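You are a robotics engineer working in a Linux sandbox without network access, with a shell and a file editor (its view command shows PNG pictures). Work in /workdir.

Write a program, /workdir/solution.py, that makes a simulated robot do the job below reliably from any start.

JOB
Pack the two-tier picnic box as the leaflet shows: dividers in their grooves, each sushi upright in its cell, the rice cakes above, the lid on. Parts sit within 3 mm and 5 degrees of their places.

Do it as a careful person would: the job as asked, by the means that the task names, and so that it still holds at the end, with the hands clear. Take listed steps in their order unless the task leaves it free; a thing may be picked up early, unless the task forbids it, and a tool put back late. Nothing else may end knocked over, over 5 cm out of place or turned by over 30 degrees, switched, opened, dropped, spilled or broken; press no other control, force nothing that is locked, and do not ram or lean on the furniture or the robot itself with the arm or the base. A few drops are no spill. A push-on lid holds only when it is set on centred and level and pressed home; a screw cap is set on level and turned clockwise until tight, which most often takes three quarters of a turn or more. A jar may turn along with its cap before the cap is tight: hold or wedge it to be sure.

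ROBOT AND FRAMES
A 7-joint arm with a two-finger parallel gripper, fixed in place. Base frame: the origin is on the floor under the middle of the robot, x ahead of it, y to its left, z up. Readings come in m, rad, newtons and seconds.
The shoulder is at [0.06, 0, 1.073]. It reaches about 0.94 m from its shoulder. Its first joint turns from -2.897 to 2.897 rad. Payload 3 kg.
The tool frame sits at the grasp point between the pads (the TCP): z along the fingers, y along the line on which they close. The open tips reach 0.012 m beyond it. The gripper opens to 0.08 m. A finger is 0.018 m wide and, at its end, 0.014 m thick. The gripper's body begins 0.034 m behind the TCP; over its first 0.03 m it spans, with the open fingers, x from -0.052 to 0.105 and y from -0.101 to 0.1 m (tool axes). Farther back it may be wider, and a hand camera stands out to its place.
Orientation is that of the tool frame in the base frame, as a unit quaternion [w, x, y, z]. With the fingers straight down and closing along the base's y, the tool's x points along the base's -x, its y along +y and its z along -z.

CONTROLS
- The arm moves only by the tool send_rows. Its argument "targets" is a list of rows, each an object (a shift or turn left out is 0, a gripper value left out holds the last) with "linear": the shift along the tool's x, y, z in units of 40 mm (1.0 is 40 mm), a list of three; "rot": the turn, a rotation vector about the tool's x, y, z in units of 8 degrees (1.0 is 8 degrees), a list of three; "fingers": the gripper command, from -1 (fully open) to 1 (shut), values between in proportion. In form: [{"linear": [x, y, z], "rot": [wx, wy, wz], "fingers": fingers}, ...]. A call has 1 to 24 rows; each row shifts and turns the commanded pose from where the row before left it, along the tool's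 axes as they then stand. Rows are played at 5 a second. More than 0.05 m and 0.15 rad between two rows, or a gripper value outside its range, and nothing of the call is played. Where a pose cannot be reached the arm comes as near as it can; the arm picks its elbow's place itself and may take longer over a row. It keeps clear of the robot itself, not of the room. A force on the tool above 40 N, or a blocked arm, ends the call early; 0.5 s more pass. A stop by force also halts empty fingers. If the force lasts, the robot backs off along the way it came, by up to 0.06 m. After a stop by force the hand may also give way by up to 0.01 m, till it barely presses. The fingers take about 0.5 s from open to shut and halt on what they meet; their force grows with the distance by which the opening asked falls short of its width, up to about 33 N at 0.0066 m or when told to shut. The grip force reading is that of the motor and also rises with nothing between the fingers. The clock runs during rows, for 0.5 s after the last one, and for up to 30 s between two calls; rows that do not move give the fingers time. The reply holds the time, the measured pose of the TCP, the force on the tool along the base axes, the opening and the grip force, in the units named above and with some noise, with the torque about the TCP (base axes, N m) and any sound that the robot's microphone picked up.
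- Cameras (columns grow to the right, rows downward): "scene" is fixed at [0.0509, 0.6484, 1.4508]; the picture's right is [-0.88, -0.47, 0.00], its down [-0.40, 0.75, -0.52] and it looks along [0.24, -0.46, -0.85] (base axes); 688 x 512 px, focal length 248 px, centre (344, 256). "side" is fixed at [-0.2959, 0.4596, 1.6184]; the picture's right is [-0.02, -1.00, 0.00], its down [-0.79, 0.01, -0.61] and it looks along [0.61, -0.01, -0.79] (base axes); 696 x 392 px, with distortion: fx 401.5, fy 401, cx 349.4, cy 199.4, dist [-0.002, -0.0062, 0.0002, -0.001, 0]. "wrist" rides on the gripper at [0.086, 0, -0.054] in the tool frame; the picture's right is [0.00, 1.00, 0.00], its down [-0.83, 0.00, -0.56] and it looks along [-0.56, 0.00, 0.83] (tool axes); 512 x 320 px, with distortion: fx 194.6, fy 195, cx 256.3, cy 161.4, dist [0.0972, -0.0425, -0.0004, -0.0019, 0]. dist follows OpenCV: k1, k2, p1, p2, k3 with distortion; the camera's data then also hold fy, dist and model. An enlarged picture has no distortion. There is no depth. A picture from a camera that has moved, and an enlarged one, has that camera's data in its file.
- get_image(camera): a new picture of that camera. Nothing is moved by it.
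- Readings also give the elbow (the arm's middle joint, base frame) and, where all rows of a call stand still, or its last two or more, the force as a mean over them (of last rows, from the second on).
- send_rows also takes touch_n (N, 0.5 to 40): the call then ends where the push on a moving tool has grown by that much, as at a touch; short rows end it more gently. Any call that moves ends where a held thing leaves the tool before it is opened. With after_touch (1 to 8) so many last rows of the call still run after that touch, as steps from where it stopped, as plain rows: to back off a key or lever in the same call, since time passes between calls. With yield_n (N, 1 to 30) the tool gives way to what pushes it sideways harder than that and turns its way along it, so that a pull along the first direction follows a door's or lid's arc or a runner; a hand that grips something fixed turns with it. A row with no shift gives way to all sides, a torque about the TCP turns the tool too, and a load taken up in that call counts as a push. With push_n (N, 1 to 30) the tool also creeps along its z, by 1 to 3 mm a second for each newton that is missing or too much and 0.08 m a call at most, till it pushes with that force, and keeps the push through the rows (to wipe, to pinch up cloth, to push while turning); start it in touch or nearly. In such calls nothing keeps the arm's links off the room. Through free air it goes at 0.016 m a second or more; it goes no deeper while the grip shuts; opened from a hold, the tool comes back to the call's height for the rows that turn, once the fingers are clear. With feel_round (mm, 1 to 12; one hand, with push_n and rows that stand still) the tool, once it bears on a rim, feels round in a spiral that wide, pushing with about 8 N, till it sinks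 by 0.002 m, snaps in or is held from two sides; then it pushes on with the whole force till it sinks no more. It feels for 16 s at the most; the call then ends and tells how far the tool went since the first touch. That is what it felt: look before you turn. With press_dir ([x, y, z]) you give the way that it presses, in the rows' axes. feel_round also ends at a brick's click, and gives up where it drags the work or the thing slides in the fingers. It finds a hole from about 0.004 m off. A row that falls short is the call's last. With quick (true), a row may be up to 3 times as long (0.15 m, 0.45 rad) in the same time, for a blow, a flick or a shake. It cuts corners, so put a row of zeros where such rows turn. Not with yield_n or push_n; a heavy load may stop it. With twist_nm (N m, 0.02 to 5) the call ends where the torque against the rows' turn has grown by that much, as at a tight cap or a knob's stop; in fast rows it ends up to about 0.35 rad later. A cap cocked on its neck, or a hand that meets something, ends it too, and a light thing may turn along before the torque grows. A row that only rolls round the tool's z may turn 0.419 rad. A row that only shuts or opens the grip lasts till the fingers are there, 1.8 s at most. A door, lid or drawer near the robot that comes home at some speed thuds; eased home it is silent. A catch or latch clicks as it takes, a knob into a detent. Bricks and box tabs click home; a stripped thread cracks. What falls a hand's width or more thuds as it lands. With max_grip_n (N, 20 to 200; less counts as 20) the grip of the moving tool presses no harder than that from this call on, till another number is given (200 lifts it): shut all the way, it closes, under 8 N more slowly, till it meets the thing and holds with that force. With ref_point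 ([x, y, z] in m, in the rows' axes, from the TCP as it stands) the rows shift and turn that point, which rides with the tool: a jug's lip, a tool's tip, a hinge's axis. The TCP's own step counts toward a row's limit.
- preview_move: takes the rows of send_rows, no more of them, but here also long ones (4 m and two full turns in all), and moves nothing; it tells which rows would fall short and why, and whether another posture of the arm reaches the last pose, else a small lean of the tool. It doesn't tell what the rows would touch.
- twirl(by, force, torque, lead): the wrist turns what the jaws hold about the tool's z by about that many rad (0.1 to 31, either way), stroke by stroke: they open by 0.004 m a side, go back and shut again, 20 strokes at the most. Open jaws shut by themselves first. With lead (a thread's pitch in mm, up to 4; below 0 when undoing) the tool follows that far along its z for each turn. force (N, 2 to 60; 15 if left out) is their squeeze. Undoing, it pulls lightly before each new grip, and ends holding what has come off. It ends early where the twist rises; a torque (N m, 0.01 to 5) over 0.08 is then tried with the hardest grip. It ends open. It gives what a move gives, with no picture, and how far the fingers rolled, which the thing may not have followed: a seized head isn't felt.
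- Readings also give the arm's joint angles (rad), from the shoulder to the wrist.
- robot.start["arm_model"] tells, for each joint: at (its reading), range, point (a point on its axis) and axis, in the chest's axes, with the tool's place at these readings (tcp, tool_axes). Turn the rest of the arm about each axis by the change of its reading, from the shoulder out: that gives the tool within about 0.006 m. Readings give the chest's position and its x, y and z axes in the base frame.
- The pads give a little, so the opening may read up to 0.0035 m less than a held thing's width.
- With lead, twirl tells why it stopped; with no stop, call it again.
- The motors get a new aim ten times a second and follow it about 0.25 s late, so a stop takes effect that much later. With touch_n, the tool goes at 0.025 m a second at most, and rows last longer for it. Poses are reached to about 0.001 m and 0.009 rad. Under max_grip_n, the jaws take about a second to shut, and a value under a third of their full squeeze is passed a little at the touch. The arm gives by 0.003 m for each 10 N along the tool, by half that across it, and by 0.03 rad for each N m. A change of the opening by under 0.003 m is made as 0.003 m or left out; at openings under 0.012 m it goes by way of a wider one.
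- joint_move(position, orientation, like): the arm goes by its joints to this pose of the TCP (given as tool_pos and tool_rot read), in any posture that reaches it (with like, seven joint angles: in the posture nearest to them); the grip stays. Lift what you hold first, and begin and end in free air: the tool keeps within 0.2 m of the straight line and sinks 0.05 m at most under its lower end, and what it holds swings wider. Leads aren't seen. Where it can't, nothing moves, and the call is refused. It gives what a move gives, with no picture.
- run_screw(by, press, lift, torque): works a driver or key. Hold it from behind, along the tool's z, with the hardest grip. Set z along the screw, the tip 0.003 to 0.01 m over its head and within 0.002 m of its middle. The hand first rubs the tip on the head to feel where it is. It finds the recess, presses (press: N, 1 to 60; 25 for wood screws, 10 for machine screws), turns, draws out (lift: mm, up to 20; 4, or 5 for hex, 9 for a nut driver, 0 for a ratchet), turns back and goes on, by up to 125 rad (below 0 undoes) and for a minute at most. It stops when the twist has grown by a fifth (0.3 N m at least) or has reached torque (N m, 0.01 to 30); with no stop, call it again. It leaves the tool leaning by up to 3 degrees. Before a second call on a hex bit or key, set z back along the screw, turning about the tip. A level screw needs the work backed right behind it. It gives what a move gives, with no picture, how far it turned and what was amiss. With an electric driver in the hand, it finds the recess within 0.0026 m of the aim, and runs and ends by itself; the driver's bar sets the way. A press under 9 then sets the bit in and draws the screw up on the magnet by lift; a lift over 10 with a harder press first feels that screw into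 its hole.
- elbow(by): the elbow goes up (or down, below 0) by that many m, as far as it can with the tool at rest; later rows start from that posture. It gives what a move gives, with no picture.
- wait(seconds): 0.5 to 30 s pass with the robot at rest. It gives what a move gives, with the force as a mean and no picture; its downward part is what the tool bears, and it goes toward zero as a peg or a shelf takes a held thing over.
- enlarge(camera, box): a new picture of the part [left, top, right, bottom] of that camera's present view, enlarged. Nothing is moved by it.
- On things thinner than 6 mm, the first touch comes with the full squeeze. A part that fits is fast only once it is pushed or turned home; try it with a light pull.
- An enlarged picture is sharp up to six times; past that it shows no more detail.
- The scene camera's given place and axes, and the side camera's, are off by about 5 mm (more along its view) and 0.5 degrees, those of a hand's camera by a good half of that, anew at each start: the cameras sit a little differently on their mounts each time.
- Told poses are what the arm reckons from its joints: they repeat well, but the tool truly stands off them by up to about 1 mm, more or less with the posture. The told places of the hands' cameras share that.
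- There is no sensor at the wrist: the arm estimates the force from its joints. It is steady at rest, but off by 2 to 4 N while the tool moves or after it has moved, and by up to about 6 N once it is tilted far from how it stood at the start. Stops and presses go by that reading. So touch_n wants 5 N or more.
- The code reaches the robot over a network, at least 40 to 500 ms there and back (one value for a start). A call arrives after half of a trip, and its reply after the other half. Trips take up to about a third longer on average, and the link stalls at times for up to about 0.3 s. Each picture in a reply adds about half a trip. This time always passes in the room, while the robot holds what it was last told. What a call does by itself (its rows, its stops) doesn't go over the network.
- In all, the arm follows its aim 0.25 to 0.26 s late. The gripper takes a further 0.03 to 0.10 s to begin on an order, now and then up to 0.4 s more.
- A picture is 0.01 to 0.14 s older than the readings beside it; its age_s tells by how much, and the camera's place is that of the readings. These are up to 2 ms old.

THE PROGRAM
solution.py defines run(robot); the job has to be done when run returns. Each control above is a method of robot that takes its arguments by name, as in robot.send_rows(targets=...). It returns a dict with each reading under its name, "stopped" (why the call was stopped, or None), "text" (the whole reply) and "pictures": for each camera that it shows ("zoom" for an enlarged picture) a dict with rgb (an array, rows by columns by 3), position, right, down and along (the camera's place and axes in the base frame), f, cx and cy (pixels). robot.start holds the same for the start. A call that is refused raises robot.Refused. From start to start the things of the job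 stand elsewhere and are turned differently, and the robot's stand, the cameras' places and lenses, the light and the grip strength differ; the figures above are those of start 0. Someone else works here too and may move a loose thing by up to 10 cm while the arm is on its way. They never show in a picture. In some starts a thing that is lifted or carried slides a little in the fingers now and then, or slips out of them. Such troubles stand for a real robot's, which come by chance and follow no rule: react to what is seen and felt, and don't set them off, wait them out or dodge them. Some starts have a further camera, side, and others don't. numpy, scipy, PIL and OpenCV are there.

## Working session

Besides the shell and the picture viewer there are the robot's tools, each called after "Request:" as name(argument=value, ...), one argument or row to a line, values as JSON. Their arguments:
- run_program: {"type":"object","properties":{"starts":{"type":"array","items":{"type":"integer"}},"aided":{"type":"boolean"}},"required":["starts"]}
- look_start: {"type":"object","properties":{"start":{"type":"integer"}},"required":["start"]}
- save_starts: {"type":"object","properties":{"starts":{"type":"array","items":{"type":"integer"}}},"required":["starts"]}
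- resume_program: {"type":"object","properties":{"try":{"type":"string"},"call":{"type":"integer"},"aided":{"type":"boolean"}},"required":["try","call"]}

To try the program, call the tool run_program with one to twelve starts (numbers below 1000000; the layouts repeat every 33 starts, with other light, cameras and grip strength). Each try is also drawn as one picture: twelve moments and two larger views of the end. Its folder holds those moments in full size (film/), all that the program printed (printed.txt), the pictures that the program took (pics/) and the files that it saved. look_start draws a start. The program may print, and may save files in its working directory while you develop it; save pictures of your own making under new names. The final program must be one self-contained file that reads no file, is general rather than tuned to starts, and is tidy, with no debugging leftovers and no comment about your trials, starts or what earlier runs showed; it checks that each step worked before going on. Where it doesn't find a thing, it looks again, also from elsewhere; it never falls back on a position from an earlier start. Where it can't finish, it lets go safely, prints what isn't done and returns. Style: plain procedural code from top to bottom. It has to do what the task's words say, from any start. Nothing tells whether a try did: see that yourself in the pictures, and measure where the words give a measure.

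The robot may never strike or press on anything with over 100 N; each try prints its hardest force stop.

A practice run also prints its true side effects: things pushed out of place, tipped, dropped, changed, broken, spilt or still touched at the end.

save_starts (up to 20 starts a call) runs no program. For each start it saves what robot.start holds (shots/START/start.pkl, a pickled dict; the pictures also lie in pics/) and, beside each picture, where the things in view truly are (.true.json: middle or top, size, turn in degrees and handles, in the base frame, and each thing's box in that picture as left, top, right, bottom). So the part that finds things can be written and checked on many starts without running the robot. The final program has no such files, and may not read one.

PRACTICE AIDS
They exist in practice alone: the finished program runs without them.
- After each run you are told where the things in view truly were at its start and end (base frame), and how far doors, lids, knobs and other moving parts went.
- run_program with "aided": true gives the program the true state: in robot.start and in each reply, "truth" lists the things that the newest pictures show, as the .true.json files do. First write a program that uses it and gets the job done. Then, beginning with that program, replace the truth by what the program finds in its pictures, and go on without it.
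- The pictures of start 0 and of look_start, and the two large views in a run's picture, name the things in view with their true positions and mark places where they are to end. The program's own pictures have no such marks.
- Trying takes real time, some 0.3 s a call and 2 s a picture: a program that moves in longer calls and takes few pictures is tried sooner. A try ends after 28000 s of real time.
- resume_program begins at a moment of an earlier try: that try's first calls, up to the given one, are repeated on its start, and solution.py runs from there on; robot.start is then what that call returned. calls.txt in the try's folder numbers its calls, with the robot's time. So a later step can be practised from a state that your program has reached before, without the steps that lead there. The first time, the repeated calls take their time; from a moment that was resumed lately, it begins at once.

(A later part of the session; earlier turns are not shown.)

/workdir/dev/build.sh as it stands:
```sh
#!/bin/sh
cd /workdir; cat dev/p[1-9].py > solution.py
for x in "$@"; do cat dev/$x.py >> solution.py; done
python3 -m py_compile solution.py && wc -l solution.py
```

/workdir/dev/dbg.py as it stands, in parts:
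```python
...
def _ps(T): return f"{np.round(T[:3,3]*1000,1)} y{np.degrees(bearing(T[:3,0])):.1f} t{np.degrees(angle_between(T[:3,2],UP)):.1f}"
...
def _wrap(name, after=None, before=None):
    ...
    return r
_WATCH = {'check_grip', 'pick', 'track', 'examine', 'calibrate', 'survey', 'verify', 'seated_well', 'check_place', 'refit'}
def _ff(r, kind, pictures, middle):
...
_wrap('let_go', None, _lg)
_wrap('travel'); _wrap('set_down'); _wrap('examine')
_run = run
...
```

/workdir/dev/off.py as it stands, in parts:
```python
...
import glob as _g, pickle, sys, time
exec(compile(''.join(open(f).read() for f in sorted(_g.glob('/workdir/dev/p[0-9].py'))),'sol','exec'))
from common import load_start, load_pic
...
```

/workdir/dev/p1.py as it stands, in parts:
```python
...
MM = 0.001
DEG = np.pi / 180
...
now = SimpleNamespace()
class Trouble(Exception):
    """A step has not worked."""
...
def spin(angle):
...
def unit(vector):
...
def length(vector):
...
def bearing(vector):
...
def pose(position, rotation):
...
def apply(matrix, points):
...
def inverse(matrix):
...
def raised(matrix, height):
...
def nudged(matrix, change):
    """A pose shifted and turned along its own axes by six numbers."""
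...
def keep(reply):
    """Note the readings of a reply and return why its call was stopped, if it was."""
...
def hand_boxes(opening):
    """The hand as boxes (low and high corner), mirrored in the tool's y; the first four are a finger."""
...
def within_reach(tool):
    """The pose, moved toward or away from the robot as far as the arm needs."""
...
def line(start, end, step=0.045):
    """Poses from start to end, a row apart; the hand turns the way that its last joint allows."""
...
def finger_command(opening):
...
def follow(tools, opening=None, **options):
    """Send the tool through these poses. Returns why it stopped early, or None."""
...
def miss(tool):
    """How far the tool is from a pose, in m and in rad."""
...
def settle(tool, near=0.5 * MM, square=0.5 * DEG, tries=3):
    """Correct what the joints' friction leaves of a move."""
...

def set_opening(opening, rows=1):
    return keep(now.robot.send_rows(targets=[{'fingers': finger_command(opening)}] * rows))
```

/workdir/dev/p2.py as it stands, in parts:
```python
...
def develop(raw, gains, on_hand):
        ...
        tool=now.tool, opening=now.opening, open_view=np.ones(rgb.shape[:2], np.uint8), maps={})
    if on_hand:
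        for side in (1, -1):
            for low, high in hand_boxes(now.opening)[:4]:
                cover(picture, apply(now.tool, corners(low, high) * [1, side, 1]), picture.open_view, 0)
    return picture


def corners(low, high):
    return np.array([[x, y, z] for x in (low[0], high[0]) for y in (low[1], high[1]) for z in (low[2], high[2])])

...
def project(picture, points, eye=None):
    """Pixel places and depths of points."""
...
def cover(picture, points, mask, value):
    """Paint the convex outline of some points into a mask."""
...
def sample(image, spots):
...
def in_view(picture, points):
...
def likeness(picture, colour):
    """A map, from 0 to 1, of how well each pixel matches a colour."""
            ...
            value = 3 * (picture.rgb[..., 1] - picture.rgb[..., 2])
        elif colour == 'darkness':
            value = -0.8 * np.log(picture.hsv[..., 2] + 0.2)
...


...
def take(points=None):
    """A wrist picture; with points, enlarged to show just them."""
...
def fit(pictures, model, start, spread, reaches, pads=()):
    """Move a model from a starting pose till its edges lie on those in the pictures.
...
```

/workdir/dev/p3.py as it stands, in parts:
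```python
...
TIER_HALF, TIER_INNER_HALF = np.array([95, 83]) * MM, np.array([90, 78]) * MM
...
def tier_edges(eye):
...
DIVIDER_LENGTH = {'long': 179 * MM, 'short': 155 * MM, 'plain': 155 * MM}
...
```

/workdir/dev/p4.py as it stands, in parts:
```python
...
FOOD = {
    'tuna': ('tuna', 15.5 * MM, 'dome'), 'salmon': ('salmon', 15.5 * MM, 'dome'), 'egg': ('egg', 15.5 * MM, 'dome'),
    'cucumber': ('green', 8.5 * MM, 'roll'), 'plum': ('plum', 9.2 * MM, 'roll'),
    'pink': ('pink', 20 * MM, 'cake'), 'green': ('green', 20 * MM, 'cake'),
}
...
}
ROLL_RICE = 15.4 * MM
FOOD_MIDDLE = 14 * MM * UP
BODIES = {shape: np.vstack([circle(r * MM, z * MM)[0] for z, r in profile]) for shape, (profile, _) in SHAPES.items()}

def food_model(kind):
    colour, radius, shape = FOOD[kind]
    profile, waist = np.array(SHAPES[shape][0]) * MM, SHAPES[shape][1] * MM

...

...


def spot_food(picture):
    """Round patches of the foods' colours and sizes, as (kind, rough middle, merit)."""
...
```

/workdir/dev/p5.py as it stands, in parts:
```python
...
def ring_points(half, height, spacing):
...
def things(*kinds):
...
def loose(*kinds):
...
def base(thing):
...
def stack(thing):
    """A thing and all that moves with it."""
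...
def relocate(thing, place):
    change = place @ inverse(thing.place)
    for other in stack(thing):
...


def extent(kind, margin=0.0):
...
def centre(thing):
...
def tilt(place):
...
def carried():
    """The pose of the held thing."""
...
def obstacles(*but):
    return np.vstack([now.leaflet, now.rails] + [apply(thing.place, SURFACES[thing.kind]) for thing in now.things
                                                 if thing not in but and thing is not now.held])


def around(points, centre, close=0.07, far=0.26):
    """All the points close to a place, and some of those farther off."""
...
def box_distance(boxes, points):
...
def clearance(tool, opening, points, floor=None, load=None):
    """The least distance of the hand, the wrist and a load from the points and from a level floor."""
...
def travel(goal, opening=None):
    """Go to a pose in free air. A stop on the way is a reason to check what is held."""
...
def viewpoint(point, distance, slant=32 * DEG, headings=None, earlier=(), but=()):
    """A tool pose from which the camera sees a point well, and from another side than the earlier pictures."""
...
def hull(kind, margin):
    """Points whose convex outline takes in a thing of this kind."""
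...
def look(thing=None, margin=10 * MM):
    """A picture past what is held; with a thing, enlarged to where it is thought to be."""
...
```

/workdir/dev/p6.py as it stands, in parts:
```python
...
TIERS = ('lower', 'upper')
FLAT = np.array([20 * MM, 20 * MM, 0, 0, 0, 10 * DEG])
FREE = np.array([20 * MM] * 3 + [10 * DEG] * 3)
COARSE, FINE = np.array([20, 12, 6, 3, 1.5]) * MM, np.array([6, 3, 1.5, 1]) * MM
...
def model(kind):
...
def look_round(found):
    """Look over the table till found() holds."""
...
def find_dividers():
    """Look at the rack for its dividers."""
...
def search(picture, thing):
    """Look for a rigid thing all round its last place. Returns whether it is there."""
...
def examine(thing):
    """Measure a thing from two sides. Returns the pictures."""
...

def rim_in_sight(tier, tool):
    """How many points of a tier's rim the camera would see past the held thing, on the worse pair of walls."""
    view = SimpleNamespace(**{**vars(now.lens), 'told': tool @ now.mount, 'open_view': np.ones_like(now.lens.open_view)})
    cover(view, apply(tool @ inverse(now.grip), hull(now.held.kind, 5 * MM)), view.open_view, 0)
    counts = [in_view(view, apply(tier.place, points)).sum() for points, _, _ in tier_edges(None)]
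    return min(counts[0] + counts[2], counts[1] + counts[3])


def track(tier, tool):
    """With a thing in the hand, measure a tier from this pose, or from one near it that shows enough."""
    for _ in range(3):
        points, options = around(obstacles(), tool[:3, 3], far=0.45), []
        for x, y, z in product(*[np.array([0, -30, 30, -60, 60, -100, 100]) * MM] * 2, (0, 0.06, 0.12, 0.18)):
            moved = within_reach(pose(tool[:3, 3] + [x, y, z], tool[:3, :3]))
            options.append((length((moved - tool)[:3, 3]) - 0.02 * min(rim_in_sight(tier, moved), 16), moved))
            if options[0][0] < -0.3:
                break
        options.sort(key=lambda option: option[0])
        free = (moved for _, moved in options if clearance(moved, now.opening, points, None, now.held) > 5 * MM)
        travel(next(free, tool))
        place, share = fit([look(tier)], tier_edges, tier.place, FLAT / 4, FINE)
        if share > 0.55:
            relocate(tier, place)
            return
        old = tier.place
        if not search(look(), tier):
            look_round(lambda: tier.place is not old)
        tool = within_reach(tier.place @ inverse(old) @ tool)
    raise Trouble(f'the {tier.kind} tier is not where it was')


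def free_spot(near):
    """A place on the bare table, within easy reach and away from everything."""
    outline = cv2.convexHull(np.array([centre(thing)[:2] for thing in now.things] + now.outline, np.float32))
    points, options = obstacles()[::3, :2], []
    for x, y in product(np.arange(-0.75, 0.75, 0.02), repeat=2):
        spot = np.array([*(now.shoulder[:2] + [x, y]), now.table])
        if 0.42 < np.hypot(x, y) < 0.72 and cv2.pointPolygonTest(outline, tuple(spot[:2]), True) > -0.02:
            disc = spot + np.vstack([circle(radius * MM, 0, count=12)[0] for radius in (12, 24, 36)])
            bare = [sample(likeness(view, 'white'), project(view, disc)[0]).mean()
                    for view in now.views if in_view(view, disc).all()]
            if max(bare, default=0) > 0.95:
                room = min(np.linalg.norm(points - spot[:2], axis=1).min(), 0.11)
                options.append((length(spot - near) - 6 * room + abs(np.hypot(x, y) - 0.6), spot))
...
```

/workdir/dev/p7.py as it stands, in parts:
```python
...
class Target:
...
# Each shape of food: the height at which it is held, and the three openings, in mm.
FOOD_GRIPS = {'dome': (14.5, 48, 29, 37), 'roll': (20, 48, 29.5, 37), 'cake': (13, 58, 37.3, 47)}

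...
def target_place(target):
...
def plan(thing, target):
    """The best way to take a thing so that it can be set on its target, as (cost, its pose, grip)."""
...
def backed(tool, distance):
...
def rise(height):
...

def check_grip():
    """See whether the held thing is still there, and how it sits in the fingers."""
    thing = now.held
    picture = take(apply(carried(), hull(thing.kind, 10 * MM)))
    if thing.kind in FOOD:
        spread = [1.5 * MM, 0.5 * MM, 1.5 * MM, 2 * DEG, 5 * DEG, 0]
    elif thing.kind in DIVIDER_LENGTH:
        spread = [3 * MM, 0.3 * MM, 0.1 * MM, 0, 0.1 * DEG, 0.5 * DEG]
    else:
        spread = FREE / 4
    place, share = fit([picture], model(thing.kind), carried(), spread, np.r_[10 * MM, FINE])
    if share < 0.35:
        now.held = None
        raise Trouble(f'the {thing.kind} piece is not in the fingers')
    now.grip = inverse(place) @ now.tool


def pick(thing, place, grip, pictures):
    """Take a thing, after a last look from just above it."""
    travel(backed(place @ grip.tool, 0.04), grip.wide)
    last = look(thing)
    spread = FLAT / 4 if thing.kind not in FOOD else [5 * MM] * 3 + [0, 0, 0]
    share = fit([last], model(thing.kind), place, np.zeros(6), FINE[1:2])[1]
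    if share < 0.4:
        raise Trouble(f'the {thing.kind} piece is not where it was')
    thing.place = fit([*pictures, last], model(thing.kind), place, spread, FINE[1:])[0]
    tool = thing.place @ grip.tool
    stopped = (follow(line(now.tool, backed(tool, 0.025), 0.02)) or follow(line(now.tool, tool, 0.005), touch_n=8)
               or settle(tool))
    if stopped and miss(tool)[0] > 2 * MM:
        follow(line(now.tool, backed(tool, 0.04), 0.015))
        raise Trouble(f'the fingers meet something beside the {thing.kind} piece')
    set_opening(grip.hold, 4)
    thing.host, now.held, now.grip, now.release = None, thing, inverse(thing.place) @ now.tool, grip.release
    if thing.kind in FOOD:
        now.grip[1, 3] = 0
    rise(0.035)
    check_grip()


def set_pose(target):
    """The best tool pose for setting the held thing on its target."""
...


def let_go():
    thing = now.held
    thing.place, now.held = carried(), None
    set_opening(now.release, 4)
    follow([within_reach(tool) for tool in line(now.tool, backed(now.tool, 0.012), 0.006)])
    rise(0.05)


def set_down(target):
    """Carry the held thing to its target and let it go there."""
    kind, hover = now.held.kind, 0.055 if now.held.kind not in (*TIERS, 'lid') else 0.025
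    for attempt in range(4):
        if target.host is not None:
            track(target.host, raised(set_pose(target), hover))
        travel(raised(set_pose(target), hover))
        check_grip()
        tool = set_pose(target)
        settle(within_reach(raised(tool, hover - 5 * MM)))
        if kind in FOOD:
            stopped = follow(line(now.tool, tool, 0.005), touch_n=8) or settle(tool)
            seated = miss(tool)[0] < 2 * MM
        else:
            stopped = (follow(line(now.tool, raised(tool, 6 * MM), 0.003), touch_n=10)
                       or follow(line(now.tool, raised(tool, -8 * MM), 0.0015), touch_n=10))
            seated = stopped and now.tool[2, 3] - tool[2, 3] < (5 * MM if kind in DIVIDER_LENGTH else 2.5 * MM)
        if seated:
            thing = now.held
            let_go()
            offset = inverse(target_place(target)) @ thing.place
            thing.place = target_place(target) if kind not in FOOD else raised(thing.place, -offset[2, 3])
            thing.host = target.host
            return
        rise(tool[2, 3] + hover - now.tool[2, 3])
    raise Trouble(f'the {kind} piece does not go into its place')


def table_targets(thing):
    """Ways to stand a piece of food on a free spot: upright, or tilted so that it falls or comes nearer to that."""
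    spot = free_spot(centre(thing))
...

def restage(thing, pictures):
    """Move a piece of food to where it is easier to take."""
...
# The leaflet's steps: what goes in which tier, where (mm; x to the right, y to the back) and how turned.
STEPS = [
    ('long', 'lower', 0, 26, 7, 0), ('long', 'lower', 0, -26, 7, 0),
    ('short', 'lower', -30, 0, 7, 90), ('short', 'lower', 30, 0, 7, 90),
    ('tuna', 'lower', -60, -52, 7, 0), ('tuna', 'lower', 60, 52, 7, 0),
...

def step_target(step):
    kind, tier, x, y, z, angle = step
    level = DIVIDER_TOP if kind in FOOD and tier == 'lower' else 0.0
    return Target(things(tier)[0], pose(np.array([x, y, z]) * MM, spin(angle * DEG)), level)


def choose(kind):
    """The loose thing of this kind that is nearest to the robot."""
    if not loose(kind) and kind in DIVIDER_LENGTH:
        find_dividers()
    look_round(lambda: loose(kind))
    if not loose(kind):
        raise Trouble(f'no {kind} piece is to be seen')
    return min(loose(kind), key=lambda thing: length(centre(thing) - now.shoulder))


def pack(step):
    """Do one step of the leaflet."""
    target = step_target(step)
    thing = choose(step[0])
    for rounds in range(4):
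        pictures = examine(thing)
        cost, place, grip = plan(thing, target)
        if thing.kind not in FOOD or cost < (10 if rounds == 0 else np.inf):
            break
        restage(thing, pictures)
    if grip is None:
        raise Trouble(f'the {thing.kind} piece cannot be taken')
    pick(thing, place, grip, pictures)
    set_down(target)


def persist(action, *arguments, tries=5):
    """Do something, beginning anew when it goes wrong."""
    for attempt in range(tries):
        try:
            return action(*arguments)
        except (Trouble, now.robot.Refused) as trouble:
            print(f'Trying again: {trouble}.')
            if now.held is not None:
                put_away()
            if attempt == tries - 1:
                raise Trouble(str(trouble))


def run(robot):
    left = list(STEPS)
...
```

```bash
cd /workdir && python3 - <<'EOF'
def sub(f, old, new, count=1):
    s=open(f).read(); assert s.count(old)>=1, (f, old[:60]); open(f,'w').write(s.replace(old,new) if count==0 else s.replace(old,new,count))
def between(f, a, b, new):
    s=open(f).read(); i=s.index(a); j=s.index(b,i) if b else len(s); open(f,'w').write(s[:i]+new+s[j:])
open('dev/ed.py','w').write('''def sub(f, old, new, count=1):
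    f='/workdir/dev/'+f+'.py'; s=open(f).read(); assert s.count(old)>=1, (f, old[:60]); open(f,'w').write(s.replace(old,new) if count==0 else s.replace(old,new,count))
def between(f, a, b, new):
    f='/workdir/dev/'+f+'.py'; s=open(f).read(); i=s.index(a); j=s.index(b,i+1) if b else len(s); open(f,'w').write(s[:i]+new+s[j:])
''')
EOF
cat > tmp/e1.py <<'EOF'
import sys; sys.path.insert(0,'/workdir/dev')
from ed import *
sub('p2',"""        elif colour == 'darkness':""","""        elif colour == 'blueness':
            value = 5 * (picture.rgb[..., 2] - picture.rgb[..., 1]) / (picture.rgb[..., 0] + 0.15)
        elif colour == 'darkness':""")
sub('p1',"""def set_opening(opening, rows=1):
    return keep(now.robot.send_rows(targets=[{'fingers': finger_command(opening)}] * rows))""",
"""def set_opening(opening):
    return keep(now.robot.send_rows(targets=[{'fingers': finger_command(opening)}]))""")
sub('p4',"""def food_model(kind):
    colour, radius, shape = FOOD[kind]
""","""def food_model(kind, packed=False):
    colour, radius, shape = FOOD[kind]
    colour = PACKED_COLOURS.get(kind, colour) if packed else colour
""")
sub('p4',"""ROLL_RICE =""","""PACKED_COLOURS = {'tuna': 'blueness', 'egg': 'yellowness'}     # against the red tier and its golden dividers
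ROLL_RICE =""")
sub('p4',"""def spot_food(picture):""",'''def squashed_model(kind, width):
    """The model of a piece of food that is squeezed to this width along its y axis."""
    scale, edges = np.array([1, min(1, width / np.ptp(BODIES[FOOD[kind][2]][:, 1])), 1]), food_model(kind)
    return lambda eye: [(points * scale, unit(ways * scale), colour) for points, ways, colour in edges(eye / scale)]


def spot_food(picture):''')
sub('p5',"""if thing not in but and thing is not now.held])""","""if thing not in but and base(thing) is not now.held])""")
between('p6','def rim_in_sight','def free_spot','''def rim_in_sight(tier, tool):
    """How many of a tier's four walls the camera would see well past the held thing."""
    view = SimpleNamespace(**{**vars(now.lens), 'told': tool @ now.mount, 'open_view': now.past_fingers.copy()})
    if now.held is not None:
        cover(view, apply(tool @ inverse(now.grip), hull(now.held.kind, 5 * MM)), view.open_view, 0)
    return sum(min(in_view(view, apply(tier.place, points)).sum() / 14, 1) for points, _, _ in tier_edges(None))


def refit(tier, picture):
    """Correct a tier's pose from a close picture. Returns whether the tier is about where it was."""
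    place, share = fit([picture], tier_edges, tier.place, [5 * MM, 5 * MM, 0.1 * MM, 0, 0, 3 * DEG], FINE)
    if share > 0.55:
        relocate(tier, place)
    return share > 0.55


def track(tier, tool):
    """Measure a tier from this pose, or from one near it that shows more of its rim."""
    shifts = np.array(list(product(*[np.arange(-120, 121, 30) * MM] * 2, (0, 0.04, 0.08, 0.13, 0.18))))
    shifts = shifts[np.argsort(np.linalg.norm(shifts, axis=1))]
    for _ in range(3):
        now.past_fingers = develop(now.lens.raw, now.gains, True).open_view
        points, best = around(obstacles(), tool[:3, 3], far=0.45), (np.inf, tool)
        for shift in shifts:
            if length(shift) - 4 * 0.2 > best[0]:
                break
            moved = within_reach(pose(tool[:3, 3] + shift, tool[:3, :3]))
            cost = length((moved - tool)[:3, 3]) - 0.2 * rim_in_sight(tier, moved)
            if cost < best[0] and clearance(moved, now.opening, points, None, now.held) > 5 * MM:
                best = cost, moved
        travel(best[1])
        if refit(tier, look(tier)):
            return
        old = tier.place
        if not search(look(), tier):
            look_round(lambda: tier.place is not old)
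        tool = within_reach(tier.place @ inverse(old) @ tool)
    raise Trouble(f'the {tier.kind} tier is not where it was')


def colour_share(colour, points):
    """How much of this colour the wide pictures show at points, where most of them agree."""
    seen = [np.where(in_view(view, points), sample(likeness(view, colour), project(view, points)[0]), np.nan)
            for view in now.views]
    return float(np.ma.median(np.ma.masked_invalid(seen), axis=0).filled(0).mean())


''')
sub('p6',"""        now.past_fingers = develop(now.lens.raw, now.gains, True).open_view
""","")
sub('p6',"""    view = SimpleNamespace(**{**vars(now.lens), 'told': tool @ now.mount, 'open_view': now.past_fingers.copy()})
""","""    view = SimpleNamespace(**{**vars(now.lens), 'told': tool @ now.mount, 'open_view': np.ones_like(now.lens.open_view)})
    mask_fingers(view, tool)
""")
sub('p2',"""    if on_hand:
        for side in (1, -1):
            for low, high in hand_boxes(now.opening)[:4]:
                cover(picture, apply(now.tool, corners(low, high) * [1, side, 1]), picture.open_view, 0)
    return picture
""","""    if on_hand:
        mask_fingers(picture, now.tool)
    return picture


def mask_fingers(picture, tool):
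    for side, (low, high) in product((1, -1), hand_boxes(now.opening)[:4]):
        cover(picture, apply(tool, corners(low, high) * [1, side, 1]), picture.open_view, 0)
""")
sub('p6',"""            bare = [sample(likeness(view, 'white'), project(view, disc)[0]).mean()
                    for view in now.views if in_view(view, disc).all()]
            if max(bare, default=0) > 0.95:
""","""            if colour_share('white', disc) > 0.93:
""")
sub('p7',"{'dome': (14.5, 48, 29, 37), 'roll': (20, 48, 29.5, 37), 'cake': (13, 58, 37.3, 47)}","{'dome': (17, 48, 31.5, 37), 'roll': (23, 48, 31.5, 37), 'cake': (13, 58, 40, 47)}")
between('p7','def check_grip','def set_pose(target)','''def check_grip():
    """See whether the held thing is still there, and how it sits in the fingers."""
    thing, edges = now.held, model(now.held.kind)
    picture = take(apply(carried(), hull(thing.kind, 10 * MM)))
    if thing.kind in FOOD:
        edges, spread = squashed_model(thing.kind, now.opening + 0.5 * MM), [3 * MM, 0.3 * MM, 3 * MM, 0, 8 * DEG, 0]
    elif thing.kind in DIVIDER_LENGTH:
        spread = [3 * MM, 0.3 * MM, 0.1 * MM, 0, 0.1 * DEG, 0.5 * DEG]
    else:
        spread = FREE / 4
    place, share = fit([picture], edges, carried(), spread, np.r_[10 * MM, FINE])
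    if share < 0.35:
        thing.place, now.held = pose([*carried()[:2, 3], now.table], spin(bearing(carried()[:3, 0]))), None
        raise Trouble(f'the {thing.kind} piece is not in the fingers')
    change = inverse(carried()) @ place
    slid = length(apply(change, FOOD_MIDDLE) - FOOD_MIDDLE) > 1.8 * MM or tilt(change) > 5 * DEG
    if slid or thing.kind not in FOOD:
        now.grip = inverse(place) @ now.tool


def close_softly(grip):
    """Shut the fingers just enough to feel a piece of food."""
    for tighter in np.array([0, 1, 2]) * MM:
        set_opening(grip.hold - tighter)
        squeezes = []
        for _ in range(4):
            keep(now.robot.wait(seconds=0.5))
            squeezes.append(now.squeeze)
        if np.mean(squeezes[1:]) > 0.4:
            return
        set_opening(grip.release)
    raise Trouble('the fingers feel nothing')


def pick(thing, place, grip, pictures):
    """Take a thing, after a last look from just above it."""
    travel(backed(place @ grip.tool, 0.04), grip.wide)
    last = look(thing)
    spread = FLAT / 4 if thing.kind not in FOOD else [5 * MM] * 3 + [0, 0, 0]
    share = fit([last], model(thing.kind), place, np.zeros(6), FINE[1:2])[1]
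    if share < 0.4:
        raise Trouble(f'the {thing.kind} piece is not where it was')
    thing.host = None
    relocate(thing, fit([*pictures, last], model(thing.kind), place, spread, FINE[1:])[0])
    tool = thing.place @ grip.tool
    stopped = (follow(line(now.tool, backed(tool, 0.025), 0.02)) or follow(line(now.tool, tool, 0.005), touch_n=8)
               or settle(tool))
    if stopped and miss(tool)[0] > 2 * MM:
        follow(line(now.tool, backed(tool, 0.04), 0.015))
        raise Trouble(f'the fingers meet something beside the {thing.kind} piece')
    if thing.kind in FOOD:
        close_softly(grip)
    else:
        set_opening(grip.hold)
    now.held, now.grip, now.release = thing, inverse(thing.place) @ now.tool, grip.release
    if thing.kind in FOOD:
        now.grip[1, 3] = 0
    rise(0.035)
    check_grip()


''')
between('p7','def let_go','def table_targets','''def let_go():
    relocate(now.held, carried())
    now.held = None
    if set_opening(now.release):
        set_opening(now.release)
    follow([within_reach(tool) for tool in line(now.tool, backed(now.tool, 0.012), 0.006)])
    rise(0.05)


def set_down(target):
    """Carry the held thing to its target and let it go there."""
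    kind, hover = now.held.kind, 0.055 if now.held.kind not in (*TIERS, 'lid') else 0.025
    for aside in np.array([0, 0, 1, -1, 2, -2]) * MM:
        if target.host is not None:
            track(target.host, raised(set_pose(target), hover))
        travel(raised(set_pose(target), hover))
        check_grip()
        tool = nudged(set_pose(target), [0, aside * (kind not in FOOD), 0, 0, 0, 0])
        settle(within_reach(raised(tool, hover - 5 * MM)))
        if kind in FOOD:
            stopped = follow(line(now.tool, tool, 0.005), touch_n=8) or settle(tool, 0.3 * MM)
            seated = miss(tool)[0] < 2 * MM
        else:
            stopped = (follow(line(now.tool, raised(tool, 6 * MM), 0.003), touch_n=10)
                       or follow(line(now.tool, raised(tool, -8 * MM), 0.0015), touch_n=10))
            seated = stopped and now.tool[2, 3] - tool[2, 3] < (8 * MM if kind in DIVIDER_LENGTH else 2.5 * MM)
        if seated:
            thing = now.held
            let_go()
            offset = inverse(target_place(target)) @ thing.place
            relocate(thing, target_place(target) if kind not in FOOD else raised(thing.place, -offset[2, 3]))
            thing.host = target.host
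            return
        rise(tool[2, 3] + hover - now.tool[2, 3])
    raise Trouble(f'the {kind} piece does not go into its place')


''')
s=open('/workdir/dev/p7.py').read()
i=s.index('STEPS = ['); j=s.index(']\n\n\ndef step_target')
open('/workdir/dev/p7.py','w').write(s[:i]+s[i:j].replace(', 7, ',', 8, ')+s[j:])
between('p7','def choose','def persist','''def choose(kind):
    """The loose thing of this kind that is nearest to the robot."""
    if not loose(kind) and kind in DIVIDER_LENGTH:
        find_dividers()
    look_round(lambda: loose(kind))
    if not loose(kind):
        raise Trouble(f'no {kind} piece is to be seen')
    return min(loose(kind), key=lambda thing: length(centre(thing) - now.shoulder))


def grooves_in_reach(place):
    """Whether the dividers that are left could be set into the lower tier if it stood so."""
    tier = things('lower')[0]
    old = tier.place
    relocate(tier, place)
    costs = [plan(loose(step[0])[0], step_target(step))[0] for step in STEPS[:4] if loose(step[0])]
    relocate(tier, old)
    return max(costs, default=0) < 3.5


def bring_near():
    """Move the lower tier as little as it takes to reach its grooves, clearing food out of the way."""
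    tier = things('lower')[0]
    if grooves_in_reach(tier.place):
        return
    toward, box, options = bearing(now.shoulder - centre(tier)), extent('lower')[None], []
    fixed = around(obstacles(*stack(tier), *things(*FOOD)), centre(tier), 0.25, 0.25)
    for shift, way, angle in product(np.arange(0, 100, 7.5) * MM, range(-60, 61, 20), range(-25, 26, 5)):
        place = pose(tier.place[:3, 3] + shift * spin(toward + way * DEG)[:, 0], spin(angle * DEG) @ tier.place[:3, :3])
        food = [thing for thing in loose(*FOOD) if box_distance(box, apply(inverse(place), [centre(thing)])) < 28 * MM]
        options.append((shift / 0.045 + abs(angle) / 40 + len(food) + 5 * (shift > 0.046), place, food))
    for _, place, food in sorted(options, key=lambda option: option[0]):
        if (box_distance(box, apply(inverse(place), fixed)) > 7 * MM and grooves_in_reach(place)
                and colour_share('wood', apply(place, ring_points(TIER_HALF + 5 * MM, 8 * MM, 4 * MM))) < 0.03):
            break
    else:
        raise Trouble('the lower tier cannot be brought within reach')
    for thing in food:
        restage(thing, examine(thing))
    pictures = examine(tier)
    target = Target(None, pose([*place[:2, 3], tier.place[2, 3]], place[:3, :3]))
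    _, start, grip = plan(tier, target)
    if grip is None:
        raise Trouble('the lower tier cannot be taken')
    pick(tier, start, grip, pictures)
    set_down(target)
    examine(tier)


def inspect(thing, target):
    """Look at a thing that has been set in its place. Returns how far off it is, in m and in rad."""
    host, slant = target.host, 22 * DEG
    headings = bearing(thing.place[:3, 1]) + np.array([-30, 0, 30, 150, 180, 210]) * DEG
    travel(viewpoint(centre(thing), 0.2, slant, headings if thing.kind in DIVIDER_LENGTH else None, but=[thing]))
    picture = look(host)
    if thing.kind not in (*TIERS, 'lid'):
        refit(host, picture)
    if thing.kind in FOOD:
        edges, spread = food_model(thing.kind, True), [10 * MM, 10 * MM, 0, 0, 0, 0]
    else:
        edges, spread = model(thing.kind), [3 * MM, 3 * MM, 0, 0, 0, 3 * DEG]
    place, share = fit([picture], edges, thing.place, spread, np.r_[10 * MM, FINE])
    return inverse(target_place(target)) @ place, share


def pack(step):
    """Do one step of the leaflet."""
    if step[0] in ('long', 'short'):
        bring_near()
    target = step_target(step)
    thing = choose(step[0])
    for rounds in range(4):
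        pictures = examine(thing)
        cost, place, grip = plan(thing, target)
        if thing.kind not in FOOD or cost < (10 if rounds == 0 else np.inf):
            break
        restage(thing, pictures)
    if grip is None:
        raise Trouble(f'the {thing.kind} piece cannot be taken')
    pick(thing, place, grip, pictures)
    set_down(target)
    inspect(thing, target)


''')
sub('dbg',"""'verify', 'seated_well', 'check_place', 'refit'}""","""'inspect', 'refit'}""")
sub('dbg',"""_wrap('travel');""","""_wrap('inspect', lambda r, *a: f'{_ps(r[0])} share {r[1]:.2f}'); _wrap('close_softly', lambda r, *a: f'{now.opening*1e3:.1f} {now.squeeze:.1f}')
_wrap('travel');""")
EOF
python3 tmp/e1.py && dev/build.sh dbg && cat > tmp/t25.py <<'EOF'
import sys; sys.path.insert(0,'tmp')
from t20 import *
colour_share=lambda *a:0
import off
for s in range(20):
    world(s); o=[]
    for st in STEPS[:4]:
        c,p,g=plan(loose(st[0])[0],step_target(st)); o.append(f'{c:.1f}')
    lo=things('lower')[0]; t0=time.time()
    class Done(Exception): pass
    def ex(t):
        L=sys._getframe(1).f_locals; d=inverse(lo.place)@L['place']; o.append(f"move {d[:2,3]*1e3} {bearing(d[:3,0])/DEG:.0f} food {len(L['food'])} plan {plan(lo,Target(None,L['place']))[0]:.1f}"); raise Done
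    off.examine=ex; off.colour_share=lambda *a:0
    try: bring_near()
    except Done: pass
    except Trouble as e: o.append(str(e))
    print(s,*o,f'{time.time()-t0:.1f}s')
EOF
python3 tmp/t25.py
```

```text
1781 solution.py
load 0.5509636402130127 {'tuna': 270, 'salmon': 270, 'egg': 270, 'cucumber': 270, 'plum': 270, 'pink': 270, 'green': 270, 'long': 8, 'short': 8, 'plain': 8, 'lid': 18, 'lower': 90, 'upper': 90}
0 0.3 0.3 0.1 0.2 0.0s
1 0.0 0.0 0.1 0.1 0.0s
2 inf 0.3 0.3 0.3 the lower tier cannot be brought within reach 40.5s
3 0.1 0.1 0.2 0.2 0.0s
4 0.3 0.3 0.1 0.1 0.0s
5 0.2 0.2 0.3 0.3 0.0s
6 0.4 0.4 0.3 inf move [-29.9999  -0.0838] -0 food 0 plan 0.4 0.5s
7 0.2 0.2 0.1 0.1 0.0s
8 0.1 0.0 0.2 0.2 0.0s
9 0.1 0.1 0.1 0.1 0.0s
10 0.1 0.0 0.1 0.1 0.0s
11 0.3 0.3 0.2 0.2 0.0s
12 0.1 0.1 0.0 0.0 0.0s
13 0.0 0.0 0.3 0.3 0.0s
14 inf 0.4 0.5 0.3 move [ -7.3674 -13.0661] 0 food 0 plan 0.5 0.5s
15 0.0 0.0 0.1 0.1 0.0s
16 0.1 0.1 0.1 0.1 0.0s
17 0.2 0.2 0.1 0.1 0.0s
18 inf 1.4 0.1 0.2 move [-2.9538 -6.8938] 10 food 0 plan 0.2 0.4s
19 inf 0.4 0.2 0.2 move [0. 0.] 5 food 0 plan 0.2 0.4s
```

```bash
cd /workdir && cat > tmp/e2.py <<'EOF'
import sys; sys.path.insert(0,'/workdir/dev')
from ed import *
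sub('p5',"change = place @ inverse(thing.place)","change = place @ np.linalg.inv(thing.place)")
between('p7','def grooves_in_reach','def inspect','''def grooves_in_reach(place, but=()):
    """Whether the dividers that are left could be set into the lower tier if it stood so."""
    tier, known = things('lower')[0], now.things
    old, now.things = tier.place, [thing for thing in known if thing not in but]
    relocate(tier, place)
    reached = all(plan(loose(step[0])[0], step_target(step))[0] < 3.5 for step in STEPS[:4] if loose(step[0]))
    now.things = known
    relocate(tier, old)
    return reached


def bring_near():
    """Shift the lower tier a little if its grooves are out of reach, clearing food out of the way."""
    tier = things('lower')[0]
    if grooves_in_reach(tier.place):
        return
    toward, box, options = unit((now.shoulder - centre(tier)) * [1, 1, 0]), extent('lower')[None], []
    fixed = around(obstacles(*stack(tier), *things(*FOOD)), centre(tier), 0.25, 0.25)
    for shift, way, angle in product(np.arange(0, 100, 7.5) * MM, range(-60, 61, 20), range(-25, 26, 5)):
        place = pose(tier.place[:3, 3] + shift * spin(way * DEG) @ toward, spin(angle * DEG) @ tier.place[:3, :3])
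        food = [thing for thing in loose(*FOOD) if box_distance(box, apply(inverse(place), [centre(thing)])) < 28 * MM]
        cost = abs(shift - 0.03) / 0.045 + abs(way) / 200 + abs(angle) / 60 + len(food) + 5 * (shift > 0.046)
        options.append((cost, place, food))
    for _, place, food in sorted(options, key=lambda option: option[0]):
        if (box_distance(box, apply(inverse(place), fixed)) > 9 * MM
                and all(grooves_in_reach(pose(place[:3, 3] - spare * toward, place[:3, :3]), food) for spare in (6 * MM, 0))
                and colour_share('wood', apply(place, ring_points(TIER_HALF + 5 * MM, 8 * MM, 4 * MM))) < 0.03):
            break
    else:
        raise Trouble('the lower tier cannot be brought within reach')
    for thing in food:
        restage(thing, examine(thing))
    pictures = examine(tier)
    target = Target(None, pose([*place[:2, 3], tier.place[2, 3]], place[:3, :3]))
    _, start, grip = plan(tier, target)
    if grip is None:
        raise Trouble('the lower tier cannot be taken')
    pick(tier, start, grip, pictures)
    set_down(target)
    examine(tier)


''')
EOF
python3 tmp/e2.py && dev/build.sh dbg && python3 tmp/t25.py | grep "move\|cannot"
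```

```text
1784 solution.py
2 inf 0.3 0.3 0.3 move [ -1.8052 -22.4275] 10 food 0 plan 0.3 0.3s
6 0.4 0.4 0.3 inf move [-29.9999  -0.0838] 10 food 0 plan 0.4 0.4s
14 inf 0.4 0.5 0.3 move [  5.51   -29.4897] -0 food 0 plan 0.5 0.3s
18 inf 1.4 0.1 0.2 move [ -1.2536 -22.4651] 5 food 0 plan 0.2 0.4s
19 inf 0.4 0.2 0.2 move [ -1.5809 -29.9583] 0 food 0 plan 0.5 0.3s
```

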